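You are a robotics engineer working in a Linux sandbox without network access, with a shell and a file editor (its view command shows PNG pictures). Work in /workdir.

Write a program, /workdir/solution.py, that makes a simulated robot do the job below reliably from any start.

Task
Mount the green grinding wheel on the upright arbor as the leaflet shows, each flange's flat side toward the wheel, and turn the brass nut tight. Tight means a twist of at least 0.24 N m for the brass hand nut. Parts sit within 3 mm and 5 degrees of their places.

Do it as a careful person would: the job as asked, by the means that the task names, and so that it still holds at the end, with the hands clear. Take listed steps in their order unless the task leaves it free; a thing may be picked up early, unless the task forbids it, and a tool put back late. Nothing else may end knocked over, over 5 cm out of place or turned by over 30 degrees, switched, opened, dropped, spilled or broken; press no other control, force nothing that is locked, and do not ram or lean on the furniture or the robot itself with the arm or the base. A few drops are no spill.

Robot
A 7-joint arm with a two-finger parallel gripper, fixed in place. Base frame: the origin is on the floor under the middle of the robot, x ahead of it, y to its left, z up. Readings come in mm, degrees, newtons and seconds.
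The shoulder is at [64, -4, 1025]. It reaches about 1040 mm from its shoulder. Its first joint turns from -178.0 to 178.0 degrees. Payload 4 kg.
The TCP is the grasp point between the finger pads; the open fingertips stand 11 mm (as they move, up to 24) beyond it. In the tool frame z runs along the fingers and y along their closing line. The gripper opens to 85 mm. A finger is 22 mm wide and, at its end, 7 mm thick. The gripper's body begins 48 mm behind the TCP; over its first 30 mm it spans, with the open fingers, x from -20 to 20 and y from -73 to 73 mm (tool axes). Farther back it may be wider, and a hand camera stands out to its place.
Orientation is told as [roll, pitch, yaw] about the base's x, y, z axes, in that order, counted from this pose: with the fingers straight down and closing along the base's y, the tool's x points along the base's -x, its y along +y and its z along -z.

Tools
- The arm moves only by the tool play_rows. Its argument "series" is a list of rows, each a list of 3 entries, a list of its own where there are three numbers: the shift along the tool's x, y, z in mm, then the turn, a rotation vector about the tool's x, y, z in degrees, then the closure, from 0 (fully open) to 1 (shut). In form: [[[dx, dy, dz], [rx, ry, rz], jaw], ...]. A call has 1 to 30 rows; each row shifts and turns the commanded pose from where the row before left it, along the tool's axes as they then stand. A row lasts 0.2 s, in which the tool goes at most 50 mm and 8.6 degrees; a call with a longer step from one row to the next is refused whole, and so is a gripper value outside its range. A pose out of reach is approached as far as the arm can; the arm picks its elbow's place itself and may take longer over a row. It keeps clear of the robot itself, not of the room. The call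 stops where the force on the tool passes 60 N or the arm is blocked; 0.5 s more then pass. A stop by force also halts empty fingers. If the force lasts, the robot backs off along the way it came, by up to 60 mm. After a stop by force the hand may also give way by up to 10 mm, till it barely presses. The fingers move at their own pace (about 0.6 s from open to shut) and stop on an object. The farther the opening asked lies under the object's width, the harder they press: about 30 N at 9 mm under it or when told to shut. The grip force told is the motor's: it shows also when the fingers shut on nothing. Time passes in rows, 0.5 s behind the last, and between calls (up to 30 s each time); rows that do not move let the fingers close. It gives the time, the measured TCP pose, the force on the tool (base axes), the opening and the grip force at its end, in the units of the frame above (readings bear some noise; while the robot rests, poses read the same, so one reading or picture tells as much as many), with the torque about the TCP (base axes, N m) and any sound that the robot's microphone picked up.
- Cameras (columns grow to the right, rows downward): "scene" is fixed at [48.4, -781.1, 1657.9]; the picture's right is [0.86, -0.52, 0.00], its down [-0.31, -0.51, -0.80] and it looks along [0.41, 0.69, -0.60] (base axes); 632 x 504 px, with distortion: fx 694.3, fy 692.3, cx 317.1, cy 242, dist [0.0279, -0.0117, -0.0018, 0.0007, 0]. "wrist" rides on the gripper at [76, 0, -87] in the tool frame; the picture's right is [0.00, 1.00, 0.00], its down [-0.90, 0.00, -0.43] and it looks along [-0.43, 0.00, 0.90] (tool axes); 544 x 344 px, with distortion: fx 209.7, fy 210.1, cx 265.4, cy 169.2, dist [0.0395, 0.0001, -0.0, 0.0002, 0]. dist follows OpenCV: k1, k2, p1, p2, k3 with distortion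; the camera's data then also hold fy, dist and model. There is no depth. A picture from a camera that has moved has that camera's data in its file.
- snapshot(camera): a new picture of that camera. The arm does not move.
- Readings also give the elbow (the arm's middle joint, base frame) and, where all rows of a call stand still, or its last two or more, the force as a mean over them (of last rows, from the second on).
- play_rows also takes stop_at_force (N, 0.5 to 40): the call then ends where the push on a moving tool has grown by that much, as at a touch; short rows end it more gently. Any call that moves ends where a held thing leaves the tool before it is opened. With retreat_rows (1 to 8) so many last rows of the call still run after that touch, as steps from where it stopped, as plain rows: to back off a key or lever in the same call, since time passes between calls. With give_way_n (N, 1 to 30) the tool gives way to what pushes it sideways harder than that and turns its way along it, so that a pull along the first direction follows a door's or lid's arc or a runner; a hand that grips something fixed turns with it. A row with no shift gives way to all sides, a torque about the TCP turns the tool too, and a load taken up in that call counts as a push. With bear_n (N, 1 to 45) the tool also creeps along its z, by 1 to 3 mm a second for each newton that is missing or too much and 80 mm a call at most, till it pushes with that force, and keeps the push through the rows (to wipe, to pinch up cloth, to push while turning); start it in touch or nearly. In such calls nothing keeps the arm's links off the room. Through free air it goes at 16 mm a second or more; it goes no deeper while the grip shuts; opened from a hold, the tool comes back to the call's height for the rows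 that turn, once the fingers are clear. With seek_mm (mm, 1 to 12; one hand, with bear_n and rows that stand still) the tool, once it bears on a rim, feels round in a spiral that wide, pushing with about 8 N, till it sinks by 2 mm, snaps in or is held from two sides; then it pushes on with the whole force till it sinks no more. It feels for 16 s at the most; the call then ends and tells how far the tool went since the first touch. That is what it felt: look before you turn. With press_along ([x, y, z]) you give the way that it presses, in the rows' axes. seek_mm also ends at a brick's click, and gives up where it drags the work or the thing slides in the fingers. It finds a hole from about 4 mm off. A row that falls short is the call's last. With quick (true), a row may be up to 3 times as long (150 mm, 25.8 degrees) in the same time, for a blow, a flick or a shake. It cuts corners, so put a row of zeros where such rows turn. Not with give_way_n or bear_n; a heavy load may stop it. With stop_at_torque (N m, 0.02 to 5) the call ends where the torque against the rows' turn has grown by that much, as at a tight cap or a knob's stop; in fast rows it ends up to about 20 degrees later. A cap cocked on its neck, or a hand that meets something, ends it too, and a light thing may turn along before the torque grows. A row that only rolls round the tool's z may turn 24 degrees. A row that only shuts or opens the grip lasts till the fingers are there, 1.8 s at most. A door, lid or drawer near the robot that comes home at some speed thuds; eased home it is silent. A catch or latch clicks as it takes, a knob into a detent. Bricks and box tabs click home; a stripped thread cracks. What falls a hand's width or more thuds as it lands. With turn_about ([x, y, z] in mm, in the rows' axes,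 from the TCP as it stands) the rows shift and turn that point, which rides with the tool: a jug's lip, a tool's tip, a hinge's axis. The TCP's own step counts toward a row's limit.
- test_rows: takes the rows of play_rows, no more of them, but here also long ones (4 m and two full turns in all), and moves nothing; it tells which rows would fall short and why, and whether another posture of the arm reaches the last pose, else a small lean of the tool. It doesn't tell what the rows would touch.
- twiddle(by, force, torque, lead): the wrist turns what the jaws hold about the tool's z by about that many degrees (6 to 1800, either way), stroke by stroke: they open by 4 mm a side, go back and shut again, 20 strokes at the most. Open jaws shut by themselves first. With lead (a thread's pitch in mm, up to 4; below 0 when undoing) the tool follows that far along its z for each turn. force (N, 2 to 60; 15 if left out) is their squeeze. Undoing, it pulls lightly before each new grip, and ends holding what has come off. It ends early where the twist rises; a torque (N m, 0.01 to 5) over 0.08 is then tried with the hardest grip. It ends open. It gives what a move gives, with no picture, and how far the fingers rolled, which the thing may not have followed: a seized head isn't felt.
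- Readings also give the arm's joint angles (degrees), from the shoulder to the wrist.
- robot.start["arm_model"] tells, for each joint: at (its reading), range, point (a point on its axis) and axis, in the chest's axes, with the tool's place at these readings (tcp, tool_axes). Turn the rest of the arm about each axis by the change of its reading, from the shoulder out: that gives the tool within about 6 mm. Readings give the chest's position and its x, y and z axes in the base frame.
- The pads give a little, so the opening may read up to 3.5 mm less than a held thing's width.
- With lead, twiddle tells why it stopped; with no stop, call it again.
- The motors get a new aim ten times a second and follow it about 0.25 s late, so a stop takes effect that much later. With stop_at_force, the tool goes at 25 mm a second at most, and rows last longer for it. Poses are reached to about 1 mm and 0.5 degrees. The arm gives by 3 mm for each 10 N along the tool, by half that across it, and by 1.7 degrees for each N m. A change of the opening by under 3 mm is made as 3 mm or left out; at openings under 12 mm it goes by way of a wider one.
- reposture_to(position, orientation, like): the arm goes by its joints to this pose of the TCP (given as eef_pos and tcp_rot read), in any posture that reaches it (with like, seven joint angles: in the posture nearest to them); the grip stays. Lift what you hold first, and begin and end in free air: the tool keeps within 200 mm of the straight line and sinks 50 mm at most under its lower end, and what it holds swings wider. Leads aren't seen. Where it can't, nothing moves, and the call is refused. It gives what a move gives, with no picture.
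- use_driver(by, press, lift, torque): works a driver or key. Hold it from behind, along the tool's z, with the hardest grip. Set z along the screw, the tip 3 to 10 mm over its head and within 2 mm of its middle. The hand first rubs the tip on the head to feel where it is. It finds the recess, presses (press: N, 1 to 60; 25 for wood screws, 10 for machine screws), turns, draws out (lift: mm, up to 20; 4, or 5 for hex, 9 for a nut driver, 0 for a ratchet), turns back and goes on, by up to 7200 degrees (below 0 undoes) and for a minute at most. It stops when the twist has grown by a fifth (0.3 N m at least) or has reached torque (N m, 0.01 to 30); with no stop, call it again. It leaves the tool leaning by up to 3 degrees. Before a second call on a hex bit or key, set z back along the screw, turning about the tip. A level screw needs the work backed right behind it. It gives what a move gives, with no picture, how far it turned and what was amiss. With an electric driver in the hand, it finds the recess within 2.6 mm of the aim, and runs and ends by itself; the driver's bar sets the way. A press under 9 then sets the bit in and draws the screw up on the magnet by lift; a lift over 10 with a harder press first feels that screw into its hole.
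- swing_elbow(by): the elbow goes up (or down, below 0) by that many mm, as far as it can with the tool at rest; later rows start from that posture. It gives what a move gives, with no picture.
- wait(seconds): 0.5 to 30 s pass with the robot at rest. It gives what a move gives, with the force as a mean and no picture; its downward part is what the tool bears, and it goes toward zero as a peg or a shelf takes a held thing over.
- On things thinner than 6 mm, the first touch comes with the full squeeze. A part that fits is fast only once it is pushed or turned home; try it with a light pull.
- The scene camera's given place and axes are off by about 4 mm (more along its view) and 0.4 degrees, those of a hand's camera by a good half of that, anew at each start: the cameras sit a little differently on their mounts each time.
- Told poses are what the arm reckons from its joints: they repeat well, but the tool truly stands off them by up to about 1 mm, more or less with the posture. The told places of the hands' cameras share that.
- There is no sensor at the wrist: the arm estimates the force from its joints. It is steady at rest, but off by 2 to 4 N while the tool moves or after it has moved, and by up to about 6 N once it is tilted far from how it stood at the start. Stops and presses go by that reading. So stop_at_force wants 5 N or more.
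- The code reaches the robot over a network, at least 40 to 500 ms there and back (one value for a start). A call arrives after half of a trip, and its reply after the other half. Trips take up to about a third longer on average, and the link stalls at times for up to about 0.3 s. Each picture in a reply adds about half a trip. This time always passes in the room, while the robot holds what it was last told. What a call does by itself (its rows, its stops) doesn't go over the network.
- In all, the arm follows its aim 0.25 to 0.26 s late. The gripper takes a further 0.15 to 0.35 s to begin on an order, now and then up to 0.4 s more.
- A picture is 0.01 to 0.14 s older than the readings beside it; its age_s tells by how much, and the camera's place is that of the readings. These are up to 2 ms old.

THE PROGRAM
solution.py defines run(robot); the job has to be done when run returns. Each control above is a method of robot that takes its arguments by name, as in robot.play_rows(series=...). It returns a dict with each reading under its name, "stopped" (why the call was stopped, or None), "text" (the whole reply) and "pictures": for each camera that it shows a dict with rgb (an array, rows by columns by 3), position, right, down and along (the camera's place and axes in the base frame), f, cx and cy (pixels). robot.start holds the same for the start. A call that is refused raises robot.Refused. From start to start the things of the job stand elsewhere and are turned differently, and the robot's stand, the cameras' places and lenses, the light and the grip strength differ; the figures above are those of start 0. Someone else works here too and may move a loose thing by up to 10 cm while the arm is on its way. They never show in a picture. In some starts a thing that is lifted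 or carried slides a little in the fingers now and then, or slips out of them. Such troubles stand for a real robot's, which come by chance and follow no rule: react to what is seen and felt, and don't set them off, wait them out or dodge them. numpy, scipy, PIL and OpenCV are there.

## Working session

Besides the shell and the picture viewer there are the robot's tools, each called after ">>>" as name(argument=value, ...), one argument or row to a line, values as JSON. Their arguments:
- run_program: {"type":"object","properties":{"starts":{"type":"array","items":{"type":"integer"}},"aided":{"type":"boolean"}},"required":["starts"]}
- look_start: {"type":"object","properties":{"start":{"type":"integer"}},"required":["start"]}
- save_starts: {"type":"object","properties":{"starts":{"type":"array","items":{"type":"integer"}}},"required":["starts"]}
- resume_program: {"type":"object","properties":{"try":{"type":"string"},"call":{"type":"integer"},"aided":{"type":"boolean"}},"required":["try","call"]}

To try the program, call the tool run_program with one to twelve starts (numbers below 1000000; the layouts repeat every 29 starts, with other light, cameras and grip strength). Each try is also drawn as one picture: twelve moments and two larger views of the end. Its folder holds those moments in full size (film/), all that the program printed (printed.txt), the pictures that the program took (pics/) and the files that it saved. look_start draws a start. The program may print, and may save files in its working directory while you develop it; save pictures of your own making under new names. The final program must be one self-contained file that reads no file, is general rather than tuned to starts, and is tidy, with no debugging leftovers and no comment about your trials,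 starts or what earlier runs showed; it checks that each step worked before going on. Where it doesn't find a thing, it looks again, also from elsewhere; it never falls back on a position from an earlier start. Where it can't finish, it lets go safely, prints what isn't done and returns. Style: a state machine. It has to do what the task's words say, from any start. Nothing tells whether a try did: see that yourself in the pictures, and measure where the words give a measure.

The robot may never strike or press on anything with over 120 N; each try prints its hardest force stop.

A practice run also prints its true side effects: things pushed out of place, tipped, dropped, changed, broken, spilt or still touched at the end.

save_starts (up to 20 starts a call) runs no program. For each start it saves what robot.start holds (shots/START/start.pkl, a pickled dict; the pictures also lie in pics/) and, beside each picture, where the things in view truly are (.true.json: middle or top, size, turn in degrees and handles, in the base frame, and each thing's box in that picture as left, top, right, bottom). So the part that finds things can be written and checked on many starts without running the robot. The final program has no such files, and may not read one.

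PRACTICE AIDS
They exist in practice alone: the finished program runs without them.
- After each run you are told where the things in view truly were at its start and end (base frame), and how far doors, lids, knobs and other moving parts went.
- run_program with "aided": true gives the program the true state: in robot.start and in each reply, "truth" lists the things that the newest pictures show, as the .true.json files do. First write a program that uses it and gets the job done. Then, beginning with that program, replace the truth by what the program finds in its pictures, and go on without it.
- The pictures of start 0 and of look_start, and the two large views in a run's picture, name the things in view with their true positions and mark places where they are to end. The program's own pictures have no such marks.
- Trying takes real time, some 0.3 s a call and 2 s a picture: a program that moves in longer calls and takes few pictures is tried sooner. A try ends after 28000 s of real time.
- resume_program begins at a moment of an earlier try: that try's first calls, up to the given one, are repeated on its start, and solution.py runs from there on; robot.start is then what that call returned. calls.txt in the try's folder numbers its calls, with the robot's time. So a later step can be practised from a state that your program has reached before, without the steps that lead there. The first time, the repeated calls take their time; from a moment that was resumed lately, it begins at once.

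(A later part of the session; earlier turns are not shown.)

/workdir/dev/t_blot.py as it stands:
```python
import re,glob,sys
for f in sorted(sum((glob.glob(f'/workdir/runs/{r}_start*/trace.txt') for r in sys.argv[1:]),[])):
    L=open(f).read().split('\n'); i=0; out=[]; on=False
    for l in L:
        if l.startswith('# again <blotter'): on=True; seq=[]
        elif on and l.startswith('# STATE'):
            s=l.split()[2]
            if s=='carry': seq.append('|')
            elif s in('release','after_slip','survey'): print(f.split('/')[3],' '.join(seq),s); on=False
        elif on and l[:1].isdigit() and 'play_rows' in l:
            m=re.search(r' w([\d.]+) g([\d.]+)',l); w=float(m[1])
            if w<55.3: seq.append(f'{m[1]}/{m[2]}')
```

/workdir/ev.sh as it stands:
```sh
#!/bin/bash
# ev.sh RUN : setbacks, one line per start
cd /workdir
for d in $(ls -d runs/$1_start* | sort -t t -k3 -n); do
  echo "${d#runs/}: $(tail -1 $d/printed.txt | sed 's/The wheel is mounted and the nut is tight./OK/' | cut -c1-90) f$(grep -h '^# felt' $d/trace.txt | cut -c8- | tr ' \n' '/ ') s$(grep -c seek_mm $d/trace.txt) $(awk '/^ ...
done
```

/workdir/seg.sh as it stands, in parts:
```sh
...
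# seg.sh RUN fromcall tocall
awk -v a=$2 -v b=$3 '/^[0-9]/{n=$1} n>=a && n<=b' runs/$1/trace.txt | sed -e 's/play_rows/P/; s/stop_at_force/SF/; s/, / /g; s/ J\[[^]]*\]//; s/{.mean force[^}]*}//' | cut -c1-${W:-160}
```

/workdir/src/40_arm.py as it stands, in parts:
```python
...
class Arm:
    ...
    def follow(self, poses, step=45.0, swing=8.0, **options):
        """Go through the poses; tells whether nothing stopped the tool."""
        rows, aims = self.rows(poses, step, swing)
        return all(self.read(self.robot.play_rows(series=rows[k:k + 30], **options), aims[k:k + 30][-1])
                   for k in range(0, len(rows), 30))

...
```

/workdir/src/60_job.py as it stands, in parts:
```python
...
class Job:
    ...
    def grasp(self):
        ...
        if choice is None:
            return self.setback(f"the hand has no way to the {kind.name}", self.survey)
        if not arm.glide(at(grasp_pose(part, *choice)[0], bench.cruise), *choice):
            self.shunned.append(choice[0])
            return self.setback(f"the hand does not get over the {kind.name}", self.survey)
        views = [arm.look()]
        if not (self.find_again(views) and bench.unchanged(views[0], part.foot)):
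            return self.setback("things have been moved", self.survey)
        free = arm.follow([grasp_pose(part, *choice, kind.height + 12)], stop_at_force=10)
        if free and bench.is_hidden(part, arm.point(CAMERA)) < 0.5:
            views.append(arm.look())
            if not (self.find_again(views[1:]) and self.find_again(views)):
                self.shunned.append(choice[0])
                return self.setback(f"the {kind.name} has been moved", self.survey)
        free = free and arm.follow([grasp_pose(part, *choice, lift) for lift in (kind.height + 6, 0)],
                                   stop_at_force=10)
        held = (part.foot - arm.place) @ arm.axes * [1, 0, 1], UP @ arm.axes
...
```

>>> run_program(
  starts=[11,16,24,27,15,37,29,30,31,32,33,34],
  aided=true,
)

```text
start 11: the program ran to its end; ended at 593 s after 213 calls; force stops 0; side effects: none; picture: runs/019_start11/film.png
truly, at the start (base frame, mm): wheel flange middle [684.0, 332.0, 746.0], turned -61.0 degrees; paper blotter middle [562.0, 222.0, 758.0], turned -87.0 degrees; reducing bush middle [752.0, -49.0, 749.0], turned 172.0 degrees; green grinding wheel middle [641.0, 1.0, 780.0], turned -87.0 degrees; paper blotter middle [568.0, 132.0, 758.0], turned -87.0 degrees; wheel flange middle [643.0, 424.0, 747.0], turned 146.0 degrees; brass hand nut middle [657.0, 131.0, 748.0], turned 124.0 degrees; blotter rest middle [565.0, 177.0, 751.0], turned -87.0 degrees
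truly, at the end (base frame, mm): paper blotter middle [735.0, 130.0, 824.0], turned -89.0 degrees; green grinding wheel middle [735.0, 129.0, 814.0], turned -87.0 degrees; wheel flange middle [735.0, 130.0, 831.0], turned 84.0 degrees; brass hand nut middle [735.0, 130.0, 846.0], turned -171.0 degrees; blotter rest middle [565.0, 177.0, 751.0], turned -87.0 degrees; round wooden prop middle [641.0, 1.0, 755.0], turned -87.0 degrees
The wheel is mounted and the nut is tight.

start 16: the program ran to its end; ended at 590 s after 199 calls; force stops 0; side effects: none; picture: runs/019_start16/film.png
truly, at the start (base frame, mm): wheel flange middle [594.0, 448.0, 746.0], turned -77.0 degrees; paper blotter middle [524.0, 325.0, 758.0], turned -84.0 degrees; reducing bush middle [546.0, -68.0, 749.0], turned 126.0 degrees; green grinding wheel middle [567.0, 29.0, 780.0], turned -88.0 degrees; paper blotter middle [533.0, 235.0, 758.0], turned -84.0 degrees; wheel flange middle [680.0, 318.0, 747.0], turned -130.0 degrees; brass hand nut middle [470.0, 113.0, 748.0], turned -3.0 degrees; clamp plate middle [525.0, -325.0, 744.0], turned -90.0 degrees; orange scrap tray middle [620.0, -175.0, 755.0], turned 0.0 degrees; round wooden prop middle [567.0, 29.0, 755.0], turned -88.0 degrees
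truly, at the end (base frame, mm): paper blotter middle [685.0, 179.0, 824.0], turned -89.0 degrees; green grinding wheel middle [684.0, 180.0, 814.0], turned -73.0 degrees; wheel flange middle [685.0, 180.0, 831.0], turned -143.0 degrees; brass hand nut middle [685.0, 180.0, 846.0], turned -24.0 degrees; blotter rest middle [528.0, 280.0, 751.0], turned -84.0 degrees; round wooden prop middle [567.0, 29.0, 755.0], turned -88.0 degrees; arbor leaflet middle [857.0, 200.0, 873.0], turned -96.0 degrees
The wheel is mounted and the nut is tight.

start 24: the program ran to its end; ended at 767 s after 262 calls; force stops 0; side effects: none; picture: runs/019_start24/film.png
truly, at the start (base frame, mm): wheel flange middle [535.0, 342.0, 746.0], turned -124.0 degrees; paper blotter middle [491.0, 196.0, 758.0], turned -96.0 degrees; reducing bush middle [678.0, 87.0, 749.0], turned -24.0 degrees; green grinding wheel middle [445.0, -74.0, 780.0], turned -97.0 degrees; paper blotter middle [480.0, 107.0, 758.0], turned -96.0 degrees; wheel flange middle [434.0, 334.0, 747.0], turned -169.0 degrees; brass hand nut middle [680.0, -64.0, 748.0], turned -44.0 degrees; round wooden prop middle [445.0, -74.0, 755.0], turned -97.0 degrees; orange scrap tray middle [520.0, -275.0, 755.0], turned 0.0 degrees; blotter rest middle [486.0, 151.0, 751.0], turned -96.0 degrees
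truly, at the end (base frame, mm): paper blotter middle [586.0, 79.0, 824.0], turned -92.0 degrees; green grinding wheel middle [585.0, 80.0, 814.0], turned -97.0 degrees; wheel flange middle [585.0, 80.0, 831.0], turned 163.0 degrees; brass hand nut middle [585.0, 80.0, 846.0], turned -30.0 degrees; blotter rest middle [486.0, 151.0, 751.0], turned -96.0 degrees; round wooden prop middle [446.0, -73.0, 755.0], turned -97.0 degrees; arbor leaflet middle [818.0, 182.0, 873.0], turned -90.0 degrees
The wheel is mounted and the nut is tight.

start 27: the program ran to its end; ended at 581 s after 201 calls; force stops 0; side effects: none; picture: runs/019_start27/film.png
truly, at the start (base frame, mm): wheel flange middle [515.0, 377.0, 746.0], turned -102.0 degrees; paper blotter middle [454.0, 246.0, 758.0], turned -70.0 degrees; reducing bush middle [491.0, -22.0, 749.0], turned 2.0 degrees; green grinding wheel middle [549.0, -52.0, 780.0], turned -90.0 degrees; paper blotter middle [485.0, 162.0, 758.0], turned -70.0 degrees; wheel flange middle [552.0, 489.0, 747.0], turned -164.0 degrees; brass hand nut middle [614.0, 348.0, 748.0], turned 36.0 degrees; round wooden prop middle [549.0, -52.0, 755.0], turned -90.0 degrees
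truly, at the end (base frame, mm): paper blotter middle [635.0, 179.0, 824.0], turned -88.0 degrees; green grinding wheel middle [635.0, 180.0, 814.0], turned -92.0 degrees; wheel flange middle [636.0, 180.0, 831.0], turned 148.0 degrees; brass hand nut middle [635.0, 180.0, 846.0], turned -9.0 degrees; blotter rest middle [470.0, 204.0, 751.0], turned -70.0 degrees; round wooden prop middle [551.0, -53.0, 755.0], turned -89.0 degrees; arbor leaflet middle [812.0, 130.0, 873.0], turned -93.0 degrees
The wheel is mounted and the nut is tight.

start 15: the program ran to its end; ended at 721 s after 241 calls; force stops 0; side effects: none; picture: runs/019_start15/film.png
truly, at the start (base frame, mm): wheel flange middle [525.0, 327.0, 746.0], turned -113.0 degrees; paper blotter middle [443.0, 95.0, 758.0], turned -86.0 degrees; reducing bush middle [432.0, -75.0, 749.0], turned -22.0 degrees; green grinding wheel middle [558.0, -137.0, 780.0], turned -116.0 degrees; paper blotter middle [449.0, 5.0, 758.0], turned -86.0 degrees; wheel flange middle [508.0, 197.0, 747.0], turned -124.0 degrees; brass hand nut middle [677.0, 75.0, 748.0], turned 5.0 degrees
truly, at the end (base frame, mm): paper blotter middle [585.0, 30.0, 824.0], turned -95.0 degrees; green grinding wheel middle [585.0, 29.0, 814.0], turned -96.0 degrees; wheel flange middle [585.0, 30.0, 831.0], turned -134.0 degrees; brass hand nut middle [585.0, 30.0, 846.0], turned 80.0 degrees; blotter rest middle [446.0, 50.0, 751.0], turned -86.0 degrees; round wooden prop middle [558.0, -137.0, 755.0], turned -116.0 degrees
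The wheel is mounted and the nut is tight.

start 37: the program ran to its end; ended at 651 s after 245 calls; force stops 0; side effects: none; picture: runs/019_start37/film.png
truly, at the start (base frame, mm): wheel flange middle [621.0, 353.0, 746.0], turned -84.0 degrees; paper blotter middle [513.0, 189.0, 758.0], turned -82.0 degrees; reducing bush middle [682.0, -71.0, 749.0], turned -89.0 degrees; green grinding wheel middle [614.0, -65.0, 780.0], turned -70.0 degrees; paper blotter middle [525.0, 100.0, 758.0], turned -82.0 degrees; wheel flange middle [535.0, 288.0, 747.0], turned 126.0 degrees; brass hand nut middle [537.0, -138.0, 748.0], turned 35.0 degrees; round wooden prop middle [614.0, -65.0, 755.0], turned -70.0 degrees; orange scrap tray middle [620.0, -275.0, 755.0], turned 0.0 degrees; blotter rest middle [519.0, 145.0, 751.0], turned -82.0 degrees; clamp plate middle [525.0, -425.0, 744.0], turned -90.0 degrees
truly, at the end (base frame, mm): paper blotter middle [685.0, 80.0, 824.0], turned -92.0 degrees; green grinding wheel middle [685.0, 80.0, 814.0], turned -65.0 degrees; wheel flange middle [685.0, 79.0, 831.0], turned 104.0 degrees; brass hand nut middle [685.0, 80.0, 846.0], turned 56.0 degrees; blotter rest middle [519.0, 145.0, 751.0], turned -82.0 degrees; round wooden prop middle [615.0, -65.0, 755.0], turned -70.0 degrees; arbor leaflet middle [912.0, 109.0, 873.0], turned -104.0 degrees
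The wheel is mounted and the nut is tight.

start 29: the program ran to its end; ended at 705 s after 244 calls; force stops 0; side effects: none; picture: runs/019_start29/film.png
truly, at the start (base frame, mm): wheel flange middle [691.0, 213.0, 746.0], turned -96.0 degrees; paper blotter middle [585.0, 100.0, 758.0], turned -90.0 degrees; reducing bush middle [724.0, 149.0, 749.0], turned 167.0 degrees; green grinding wheel middle [669.0, -155.0, 780.0], turned -85.0 degrees; paper blotter middle [585.0, 10.0, 758.0], turned -90.0 degrees; wheel flange middle [580.0, -75.0, 747.0], turned -1.0 degrees; brass hand nut middle [565.0, 172.0, 748.0], turned -93.0 degrees; round wooden prop middle [669.0, -155.0, 755.0], turned -85.0 degrees; blotter rest middle [585.0, 55.0, 751.0], turned -90.0 degrees; orange scrap tray middle [670.0, -325.0, 755.0], turned 0.0 degrees
truly, at the end (base frame, mm): paper blotter middle [735.0, 30.0, 824.0], turned -88.0 degrees; green grinding wheel middle [735.0, 30.0, 814.0], turned -153.0 degrees; wheel flange middle [735.0, 30.0, 831.0], turned 16.0 degrees; brass hand nut middle [735.0, 30.0, 846.0], turned -124.0 degrees; blotter rest middle [585.0, 55.0, 751.0], turned -90.0 degrees; round wooden prop middle [670.0, -155.0, 755.0], turned -85.0 degrees
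The wheel is mounted and the nut is tight.

start 30: the program ran to its end; ended at 566 s after 197 calls; force stops 0; side effects: none; picture: runs/019_start30/film.png
truly, at the start (base frame, mm): wheel flange middle [450.0, 301.0, 746.0], turned -99.0 degrees; paper blotter middle [428.0, 147.0, 758.0], turned -84.0 degrees; reducing bush middle [583.0, -44.0, 749.0], turned -159.0 degrees; green grinding wheel middle [501.0, -83.0, 780.0], turned -99.0 degrees; paper blotter middle [437.0, 57.0, 758.0], turned -84.0 degrees; wheel flange middle [552.0, 330.0, 747.0], turned -177.0 degrees; brass hand nut middle [502.0, 149.0, 748.0], turned 152.0 degrees; round wooden prop middle [501.0, -83.0, 755.0], turned -99.0 degrees; orange scrap tray middle [520.0, -275.0, 755.0], turned 0.0 degrees
truly, at the end (base frame, mm): paper blotter middle [585.0, 79.0, 824.0], turned -93.0 degrees; green grinding wheel middle [585.0, 80.0, 814.0], turned -85.0 degrees; wheel flange middle [585.0, 80.0, 831.0], turned 164.0 degrees; brass hand nut middle [585.0, 80.0, 846.0], turned -75.0 degrees; blotter rest middle [432.0, 102.0, 751.0], turned -84.0 degrees; round wooden prop middle [502.0, -82.0, 755.0], turned -99.0 degrees; arbor leaflet middle [777.0, 120.0, 873.0], turned -81.0 degrees
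The wheel is mounted and the nut is tight.

start 31: the program ran to its end; ended at 641 s after 222 calls; force stops 0; side effects: none; picture: runs/019_start31/film.png
truly, at the start (base frame, mm): wheel flange middle [473.0, 294.0, 746.0], turned -92.0 degrees; paper blotter middle [447.0, 97.0, 758.0], turned -112.0 degrees; reducing bush middle [610.0, 181.0, 749.0], turned -165.0 degrees; green grinding wheel middle [546.0, -141.0, 780.0], turned -87.0 degrees; paper blotter middle [414.0, 13.0, 758.0], turned -112.0 degrees; wheel flange middle [485.0, 225.0, 747.0], turned -90.0 degrees; brass hand nut middle [666.0, 269.0, 748.0], turned -36.0 degrees; blotter rest middle [430.0, 55.0, 751.0], turned -112.0 degrees; round wooden prop middle [546.0, -141.0, 755.0], turned -87.0 degrees
truly, at the end (base frame, mm): paper blotter middle [585.0, 80.0, 824.0], turned -88.0 degrees; green grinding wheel middle [585.0, 80.0, 814.0], turned -68.0 degrees; wheel flange middle [585.0, 80.0, 831.0], turned -105.0 degrees; brass hand nut middle [585.0, 80.0, 846.0], turned 45.0 degrees; blotter rest middle [430.0, 55.0, 751.0], turned -112.0 degrees; round wooden prop middle [546.0, -141.0, 755.0], turned -87.0 degrees; arbor leaflet middle [824.0, 25.0, 873.0], turned -96.0 degrees
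The wheel is mounted and the nut is tight.

start 32: the program ran to its end; ended at 701 s after 232 calls; force stops 0; side effects: none; picture: runs/019_start32/film.png
truly, at the start (base frame, mm): wheel flange middle [524.0, 331.0, 746.0], turned -87.0 degrees; paper blotter middle [453.0, 207.0, 758.0], turned -72.0 degrees; reducing bush middle [664.0, 89.0, 749.0], turned 82.0 degrees; green grinding wheel middle [632.0, -14.0, 780.0], turned -90.0 degrees; paper blotter middle [480.0, 122.0, 758.0], turned -72.0 degrees; wheel flange middle [430.0, 409.0, 747.0], turned 52.0 degrees; brass hand nut middle [509.0, 47.0, 748.0], turned -176.0 degrees
truly, at the end (base frame, mm): paper blotter middle [635.0, 180.0, 824.0], turned -96.0 degrees; green grinding wheel middle [634.0, 180.0, 814.0], turned -75.0 degrees; wheel flange middle [635.0, 180.0, 831.0], turned 46.0 degrees; brass hand nut middle [635.0, 180.0, 846.0], turned 166.0 degrees; blotter rest middle [467.0, 165.0, 751.0], turned -72.0 degrees; round wooden prop middle [632.0, -14.0, 755.0], turned -90.0 degrees; arbor leaflet middle [878.0, 124.0, 873.0], turned -75.0 degrees
The wheel is mounted and the nut is tight.

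start 33: the program ran to its end; ended at 578 s after 216 calls; force stops 0; side effects: none; picture: runs/019_start33/film.png
truly, at the start (base frame, mm): wheel flange middle [646.0, 402.0, 746.0], turned -112.0 degrees; paper blotter middle [521.0, 313.0, 758.0], turned -76.0 degrees; reducing bush middle [586.0, 124.0, 749.0], turned 58.0 degrees; green grinding wheel middle [540.0, 22.0, 780.0], turned -110.0 degrees; paper blotter middle [543.0, 226.0, 758.0], turned -76.0 degrees; wheel flange middle [644.0, 314.0, 747.0], turned -43.0 degrees; brass hand nut middle [662.0, 64.0, 748.0], turned -131.0 degrees; round wooden prop middle [540.0, 22.0, 755.0], turned -110.0 degrees; orange scrap tray middle [620.0, -175.0, 755.0], turned 0.0 degrees; clamp plate middle [525.0, -325.0, 744.0], turned -90.0 degrees
truly, at the end (base frame, mm): paper blotter middle [685.0, 180.0, 824.0], turned -89.0 degrees; green grinding wheel middle [686.0, 181.0, 814.0], turned -110.0 degrees; wheel flange middle [685.0, 180.0, 831.0], turned -56.0 degrees; brass hand nut middle [685.0, 180.0, 846.0], turned -149.0 degrees; blotter rest middle [532.0, 270.0, 751.0], turned -76.0 degrees; round wooden prop middle [541.0, 22.0, 755.0], turned -110.0 degrees
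The wheel is mounted and the nut is tight.

start 34: the program ran to its end; ended at 357 s after 203 calls; force stops 0; side effects: ar wheel is still touched; pressed on side bench with the arm or base; picture: runs/019_start34/film.png
truly, at the start (base frame, mm): wheel flange middle [547.0, 259.0, 746.0], turned -111.0 degrees; paper blotter middle [532.0, 120.0, 758.0], turned -97.0 degrees; reducing bush middle [558.0, -139.0, 749.0], turned -174.0 degrees; green grinding wheel middle [692.0, -59.0, 780.0], turned -91.0 degrees; paper blotter middle [522.0, 31.0, 758.0], turned -97.0 degrees; wheel flange middle [678.0, 348.0, 747.0], turned -85.0 degrees; brass hand nut middle [553.0, -54.0, 748.0], turned 34.0 degrees; blotter rest middle [527.0, 76.0, 751.0], turned -97.0 degrees; round wooden prop middle [692.0, -59.0, 755.0], turned -91.0 degrees
truly, at the end (base frame, mm): wheel flange middle [685.0, 80.0, 796.0], turned 34.0 degrees; paper blotter middle [532.0, 120.0, 758.0], turned -97.0 degrees; reducing bush middle [685.0, 80.0, 813.0], turned -120.0 degrees; green grinding wheel middle [677.0, 81.0, 842.0], turned -92.0 degrees; paper blotter middle [685.0, 81.0, 803.0], turned -82.0 degrees; wheel flange middle [678.0, 348.0, 747.0], turned -85.0 degrees; brass hand nut middle [553.0, -54.0, 748.0], turned 34.0 degrees; blotter rest middle [527.0, 76.0, 751.0], turned -97.0 degrees; round wooden prop middle [693.0, -60.0, 755.0], turned -91.0 degrees; arbor leaflet middle [954.0, 28.0, 873.0], turned -105.0 degrees; orange scrap tray middle [620.0, -275.0, 755.0], turned 0.0 degrees
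Stopped: the wheel does not go over the bush. Not mounted: wheel, blotter, upper flange, nut.
```

```bash
cd /workdir; W=420 ./ev.sh 019; python3 dev/t_blot.py 019 | cut -c1-120
```

```text
019_start11: OK f5/4  s0 [29 lower flange has been moved]
019_start15: OK f3/4  s0 [29 lower flange has been moved][47 lower flange has slipped][52 lower flange is not on the arbor]
019_start16: OK f2/4  s0 
019_start24: OK f2/5  s1 [71 things have been moved][84 things have been moved][97 things have been moved][202 nut has been moved]
019_start27: OK f4/4  s2 
019_start29: OK f3/4  s1 [75 bush has slipped][79 bush is not on the arbor][185 nut has slipped][190 nut is not on the arbor]
019_start30: OK f5/4  s1 
019_start31: OK f4/4  s2 [32 lower flange has slipped][37 lower flange is not on the arbor]
019_start32: OK f5/4  s1 [145 upper flange has slipped][149 upper flange is not on the arbor][159 upper flange is not to be seen]
019_start33: OK f5/4  s0 [138 upper flange has slipped][143 upper flange is not on the arbor]
019_start34: Stopped: the wheel does not go over the bush. Not mounted: wheel, blotter, upper flange, n f s9 [30 lower flange has been moved][123 wheel does not go over the bush][133 wheel does not go over the bush][143 wheel does not go over the bush][153 wheel does not go over the bush][163 wheel does not go over the bush][173 wheel does not go over the bush][183 wheel does not go over the bush][193 wheel does not go over the bush][203 wheel does not go over the bush]
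019_start37: OK f2/5  s0 [141 upper flange has slipped][146 upper flange is not on the arbor][182 nut has slipped][187 nut is not on the arbor]
019_start11 53.6/1.4 53.6/1.0 | 53.6/1.1 53.6/1.0 53.6/2.1 53.6/1.1 53.6/0.9 53.6/1.7 53.6/2.0 53.6/1.5 release
019_start11 54.0/2.2 54.0/2.3 | 54.0/2.1 54.0/2.5 54.0/2.0 54.0/2.8 54.0/1.9 54.0/2.1 54.0/2.7 54.0/2.4 release
019_start15 53.6/0.8 53.6/2.0 53.6/2.4 | 53.6/1.8 53.6/2.3 53.6/1.9 53.6/1.9 53.6/1.9 53.6/1.8 53.6/2.0 53.6/1.7 release
019_start15 53.6/1.0 53.6/2.0 53.6/1.7 | 53.6/2.7 53.6/2.5 53.6/1.6 53.6/2.2 53.6/2.4 53.6/2.3 53.6/2.1 53.6/1.8 release
019_start16 53.9/0.0 53.9/1.6 53.9/1.9 | 53.9/1.6 53.9/2.0 53.9/1.9 53.9/2.0 53.9/2.0 53.9/1.7 53.9/1.1 53.9/1.5 release
019_start16 53.9/1.0 53.9/2.3 53.9/2.1 | 53.9/2.4 53.9/2.6 53.9/2.3 53.9/2.3 53.9/2.7 53.9/2.3 53.9/2.1 53.9/2.7 release
019_start24 54.1/1.3 54.1/0.4 54.1/2.5 54.1/2.0 | 54.1/2.1 54.1/2.6 54.1/1.9 54.1/1.9 54.1/2.2 54.1/2.1 54.1/2.3 54.1/2.
019_start24 54.1/0.9 54.1/2.5 54.1/2.1 | 54.1/2.0 54.1/1.6 54.1/2.3 54.1/2.5 54.1/1.8 54.1/2.1 54.1/1.8 54.1/2.4 release
019_start27 53.9/0.0 53.9/2.9 53.9/3.3 | 53.9/2.7 53.9/3.2 53.9/2.6 53.9/3.3 53.9/3.0 53.9/3.1 53.9/3.2 53.9/2.9 release
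019_start27 53.6/1.7 53.6/1.2 | 53.6/1.4 53.6/1.5 53.6/0.6 53.6/1.1 53.6/1.3 53.6/1.5 53.6/1.2 53.6/1.0 release
019_start29 53.9/0.7 53.9/2.5 53.9/2.3 | 53.9/1.7 53.9/2.7 53.9/2.1 53.9/2.2 53.9/2.1 53.9/2.4 53.9/2.4 53.9/2.4 release
019_start29 53.7/1.2 53.7/2.0 53.7/2.1 | 53.7/2.5 53.7/2.2 53.7/2.0 53.7/2.1 53.7/1.8 53.7/2.6 53.7/2.5 53.7/1.9 release
019_start30 53.6/1.0 53.6/2.4 53.6/2.7 | 53.6/2.8 53.6/2.4 53.6/2.5 53.6/2.9 53.6/2.7 53.6/2.5 53.6/2.3 53.6/2.4 release
019_start30 54.0/1.6 54.0/1.3 | 54.0/1.2 54.0/1.4 54.0/1.5 54.0/1.2 54.0/1.4 54.0/1.9 54.0/1.5 54.0/1.5 release
019_start31 53.5/0.9 53.5/4.3 53.5/3.4 | 53.5/3.0 53.5/4.1 53.5/3.6 53.5/2.9 53.5/3.0 53.5/3.4 53.5/3.6 53.5/3.0 release
019_start31 53.9/2.5 53.9/1.6 | 53.9/1.9 53.9/1.7 53.9/1.6 53.9/1.9 53.9/1.7 53.9/2.1 53.9/1.7 53.9/2.0 release
019_start32 53.7/1.0 53.7/3.5 53.7/3.5 | 53.7/3.5 53.7/3.9 53.7/3.3 53.7/3.5 53.7/3.7 53.7/3.6 53.7/3.2 53.7/3.7 release
019_start32 53.7/0.8 53.7/4.1 53.7/3.5 | 53.7/3.8 53.7/4.2 53.7/3.4 53.7/3.6 53.7/3.3 53.7/3.4 53.7/3.7 53.7/3.5 release
019_start33 53.6/1.3 53.6/1.3 | 53.6/1.0 53.6/1.0 53.6/1.3 53.6/1.4 53.6/1.3 53.6/1.5 53.6/1.9 53.6/1.2 release
019_start33 54.0/1.8 54.0/1.7 | 54.0/1.8 54.0/2.4 54.0/1.3 54.0/2.0 54.0/2.1 54.0/1.9 54.0/2.3 54.0/2.1 release
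019_start34 53.6/1.7 53.6/1.5 | 53.6/1.4 53.6/1.3 53.6/1.2 53.6/2.1 53.6/1.1 53.6/1.2 53.6/1.2 53.6/1.6 release
019_start37 54.0/1.6 54.0/1.0 | 54.0/1.1 54.0/1.3 54.0/1.1 54.0/0.9 54.0/0.7 54.0/1.2 54.0/0.8 54.0/0.7 release
019_start37 54.0/1.2 54.0/1.8 54.0/2.1 | 54.0/1.9 54.0/1.4 54.0/1.6 54.0/1.4 54.0/1.9 54.0/1.7 54.0/1.6 54.0/1.4 release
```

```bash
cd /workdir && grep -h '^# plan' runs/019_start34/trace.txt; awk -v a=104 -v b=134 '/^[0-9]/{n=$1} n>=a && n<=b' runs/019_start34/trace.txt | sed -e 's/play_rows/P/; s/stop_at_force/SF/; s/, / /g; s/{.mean force[^}]*}//' | cut -c1-230
```

```text
# plan 0.80 -40 -40 -1
104 snap wrist
# again <wheel [694.29 -60.56 768.46] q0.68> [1.39 -2.90 -0.61]
# tint wheel [-0.16 -0.13]
105 P 2 {'SF': 10} t222.7 p[635.8 -11.8 783.5] r[-68.0 0.2 49.9] F[-1.9 1.3 0.7] w36.4 g0.0 J[27 63 2 113 -68 -65 -87] 
106 snap wrist
# again <wheel [695.39 -60.42 769.53] q0.66> [1.10 0.15 1.07]
# tint wheel [-0.16 -0.12]
107 P 4 {'SF': 10} t224.6 p[656.9 -27.5 785.1] r[-67.9 0.2 49.9] F[-0.3 1.4 0.7] w36.4 g0.0 J[25 63 3 111 -66 -63 -85] 
108 P 5  t226.1 p[655.9 -27.3 799.8] r[-76.0 0.0 50.0] F[-2.0 1.2 -1.1] w36.8 g0.5 J[28 67 6 110 -66 -70 -90] 
109 P 2  t227.5 p[656.6 -27.9 799.4] r[-75.9 0.1 50.0] F[-1.4 1.2 0.3] w20.0 g32.9 J[28 67 6 110 -66 -70 -90] 
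# STATE carry_wheel
110 P 20  t232.0 p[618.6 91.3 885.4] r[-90.2 0.0 49.9] F[-1.6 1.5 -3.8] w20.0 g32.8 J[44 66 3 105 -84 -86 -82] 
111 snap wrist
    truth green grinding wheel [660.0 54.0 886.0] tilt 0
112 P 3  t233.2 p[641.3 118.2 886.0] r[-90.1 0.1 49.9] F[-1.9 0.9 -2.4] w20.0 g32.4 J[45 67 3 98 -84 -86 -75] 
113 snap wrist
    truth green grinding wheel [683.0 81.0 886.0] tilt 0
# held wheel ([1.08 -1.34 0.74 -0.27 -0.32] 0.76) ([1.05 -1.34 0.76 -0.54 -0.32] 0.80)
# tint wheel [-0.14 -0.20]
# arbor [0.98 0.21 0.32] 0.36
# STATE lower_wheel
114 P 1  t234.4 p[641.5 119.9 886.1] r[-90.1 0.1 49.9] F[-1.3 1.0 -2.9] w20.0 g32.7 J[45 67 3 98 -84 -86 -75] 
115 P 2 {'SF': 10} t236.7 p[642.3 119.4 841.8] r[-90.2 0.1 49.9] F[-1.9 -0.1 -1.8] w20.0 g32.7 J[44 73 2 95 -84 -87 -78] 
116 snap wrist
    truth green grinding wheel [684.0 82.0 842.0] tilt 0
# held wheel ([-0.24 0.13 -0.07 0.16 -0.36] 0.79) ([-0.23 0.12 -0.06 0.18 -0.36] 0.79)
# tint wheel [-0.14 -0.19]
117 P 1  t237.8 p[641.4 119.2 838.2] r[-90.2 0.1 49.9] F[-1.6 0.8 -2.1] w20.0 g32.1 J[44 73 2 95 -84 -87 -78] 
118 P 1  t238.5 p[641.4 118.7 836.6] r[-90.2 0.1 49.9] F[-1.3 0.8 -2.0] w20.0 g32.6 J[44 74 2 94 -84 -87 -78] 
119 P 1  t239.2 p[642.2 119.7 834.3] r[-90.2 0.0 49.9] F[-1.7 0.3 -2.4] w20.0 g32.4 J[44 74 2 94 -84 -87 -78] 
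120 P 1  t240.0 p[640.9 119.0 832.6] r[-90.2 0.1 49.9] F[-1.8 -0.6 -2.5] w20.0 g32.9 J[44 74 2 94 -84 -87 -78] 
# gap 21.04 [-0.48 -0.26]
121 P 6 {'SF': 6} t241.7 p[642.3 117.8 814.6] r[-90.0 0.1 50.0] F[1.7 -0.5 -3.4] w20.0 g32.5 J[44 76 3 93 -84 -86 -80] {'stopped': "stopped in row 6: the force on the tool changed by as much as was asked; the commanded pose now li
# gap 2.84 [0.97 -1.37]
122 P 3 {'bear_n': 8 'seek_mm': 4 'press_along': [-0.001745328365898302 0.9999984769132877 5.551115123125783e-17]} t259.0 p[642.4 115.9 812.2] r[-92.1 0.1 54.5] F[-3.7 -0.5 6.9] w20.0 g33.2 J[45 78 5 97 -80 -86 -85] 
# gap 2.57 [4.14 0.13]
123 P 6  t260.7 p[643.6 116.4 836.2] r[-91.2 0.1 54.9] F[-1.3 0.5 -1.9] w20.0 g33.0 J[45 74 5 99 -79 -85 -84] 
# SETBACK the wheel does not go over the bush
# STATE lower_wheel
124 P 1  t261.5 p[637.9 115.9 836.2] r[-91.2 0.2 54.9] F[-0.6 0.6 -2.8] w20.0 g32.5 J[46 74 5 100 -80 -85 -85] 
125 P 1 {'SF': 10} t262.2 p[637.8 115.5 841.6] r[-91.2 0.1 54.9] F[-1.0 1.2 -3.5] w20.0 g32.8 J[46 73 5 101 -80 -85 -85] 
126 snap wrist
    truth green grinding wheel [681.0 80.0 843.0] tilt 1
# held wheel ([0.20 -0.24 1.57 0.31 0.01] 0.75) ([1.63 -0.34 5.01 0.54 -0.11] 0.74)
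# tint wheel [-0.14 -0.19]
127 P 1  t263.3 p[636.8 116.0 836.3] r[-91.2 0.2 54.9] F[-0.8 0.5 -1.8] w20.0 g32.8 J[46 74 5 100 -80 -85 -85] 
128 P 1  t264.0 p[636.9 116.1 834.8] r[-91.3 0.2 54.9] F[-0.9 1.1 -2.1] w20.0 g32.8 J[46 74 5 100 -80 -85 -85] 
129 P 1  t264.8 p[637.5 117.1 833.1] r[-91.2 0.2 54.9] F[-0.9 0.6 -1.7] w20.0 g32.9 J[46 74 5 100 -80 -85 -85] 
130 P 1  t265.5 p[636.9 115.8 831.5] r[-91.3 0.2 54.9] F[-1.1 0.9 -1.3] w20.0 g33.1 J[46 74 5 100 -80 -86 -85] 
# gap 21.34 [0.00 -0.69]
131 P 6 {'SF': 6} t266.6 p[637.1 116.5 830.3] r[-91.6 -0.1 54.7] F[-2.0 0.6 -1.1] w20.0 g33.4 J[46 75 5 99 -80 -86 -85] {'stopped': "stopped in row 3: the force on the tool changed by as much as was asked; the commanded pose now l
# gap 20.45 [0.13 -0.15]
132 P 3 {'bear_n': 8 'seek_mm': 4 'press_along': [0.0017453283658983576 0.9996085925474707 -0.027921596196492038]} t276.6 p[642.4 116.8 812.8] r[-97.5 0.7 53.8] F[-2.0 0.1 1.6] w20.0 g32.6 J[47 82 8 93 -82 -89 -85] {'stopped': 'st
# gap 9.15 [5.17 -0.85]
133 P 5  t278.1 p[642.2 116.3 834.2] r[-97.7 0.8 53.8] F[-0.2 1.6 -2.5] w20.0 g32.9 J[47 79 8 95 -82 -89 -84] 
# SETBACK the wheel does not go over the bush
# STATE lower_wheel
134 P 1  t278.9 p[636.7 117.9 834.0] r[-97.7 0.8 53.9] F[-0.5 1.4 -1.8] w20.0 g32.8 J[47 79 8 96 -82 -90 -85] 
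```

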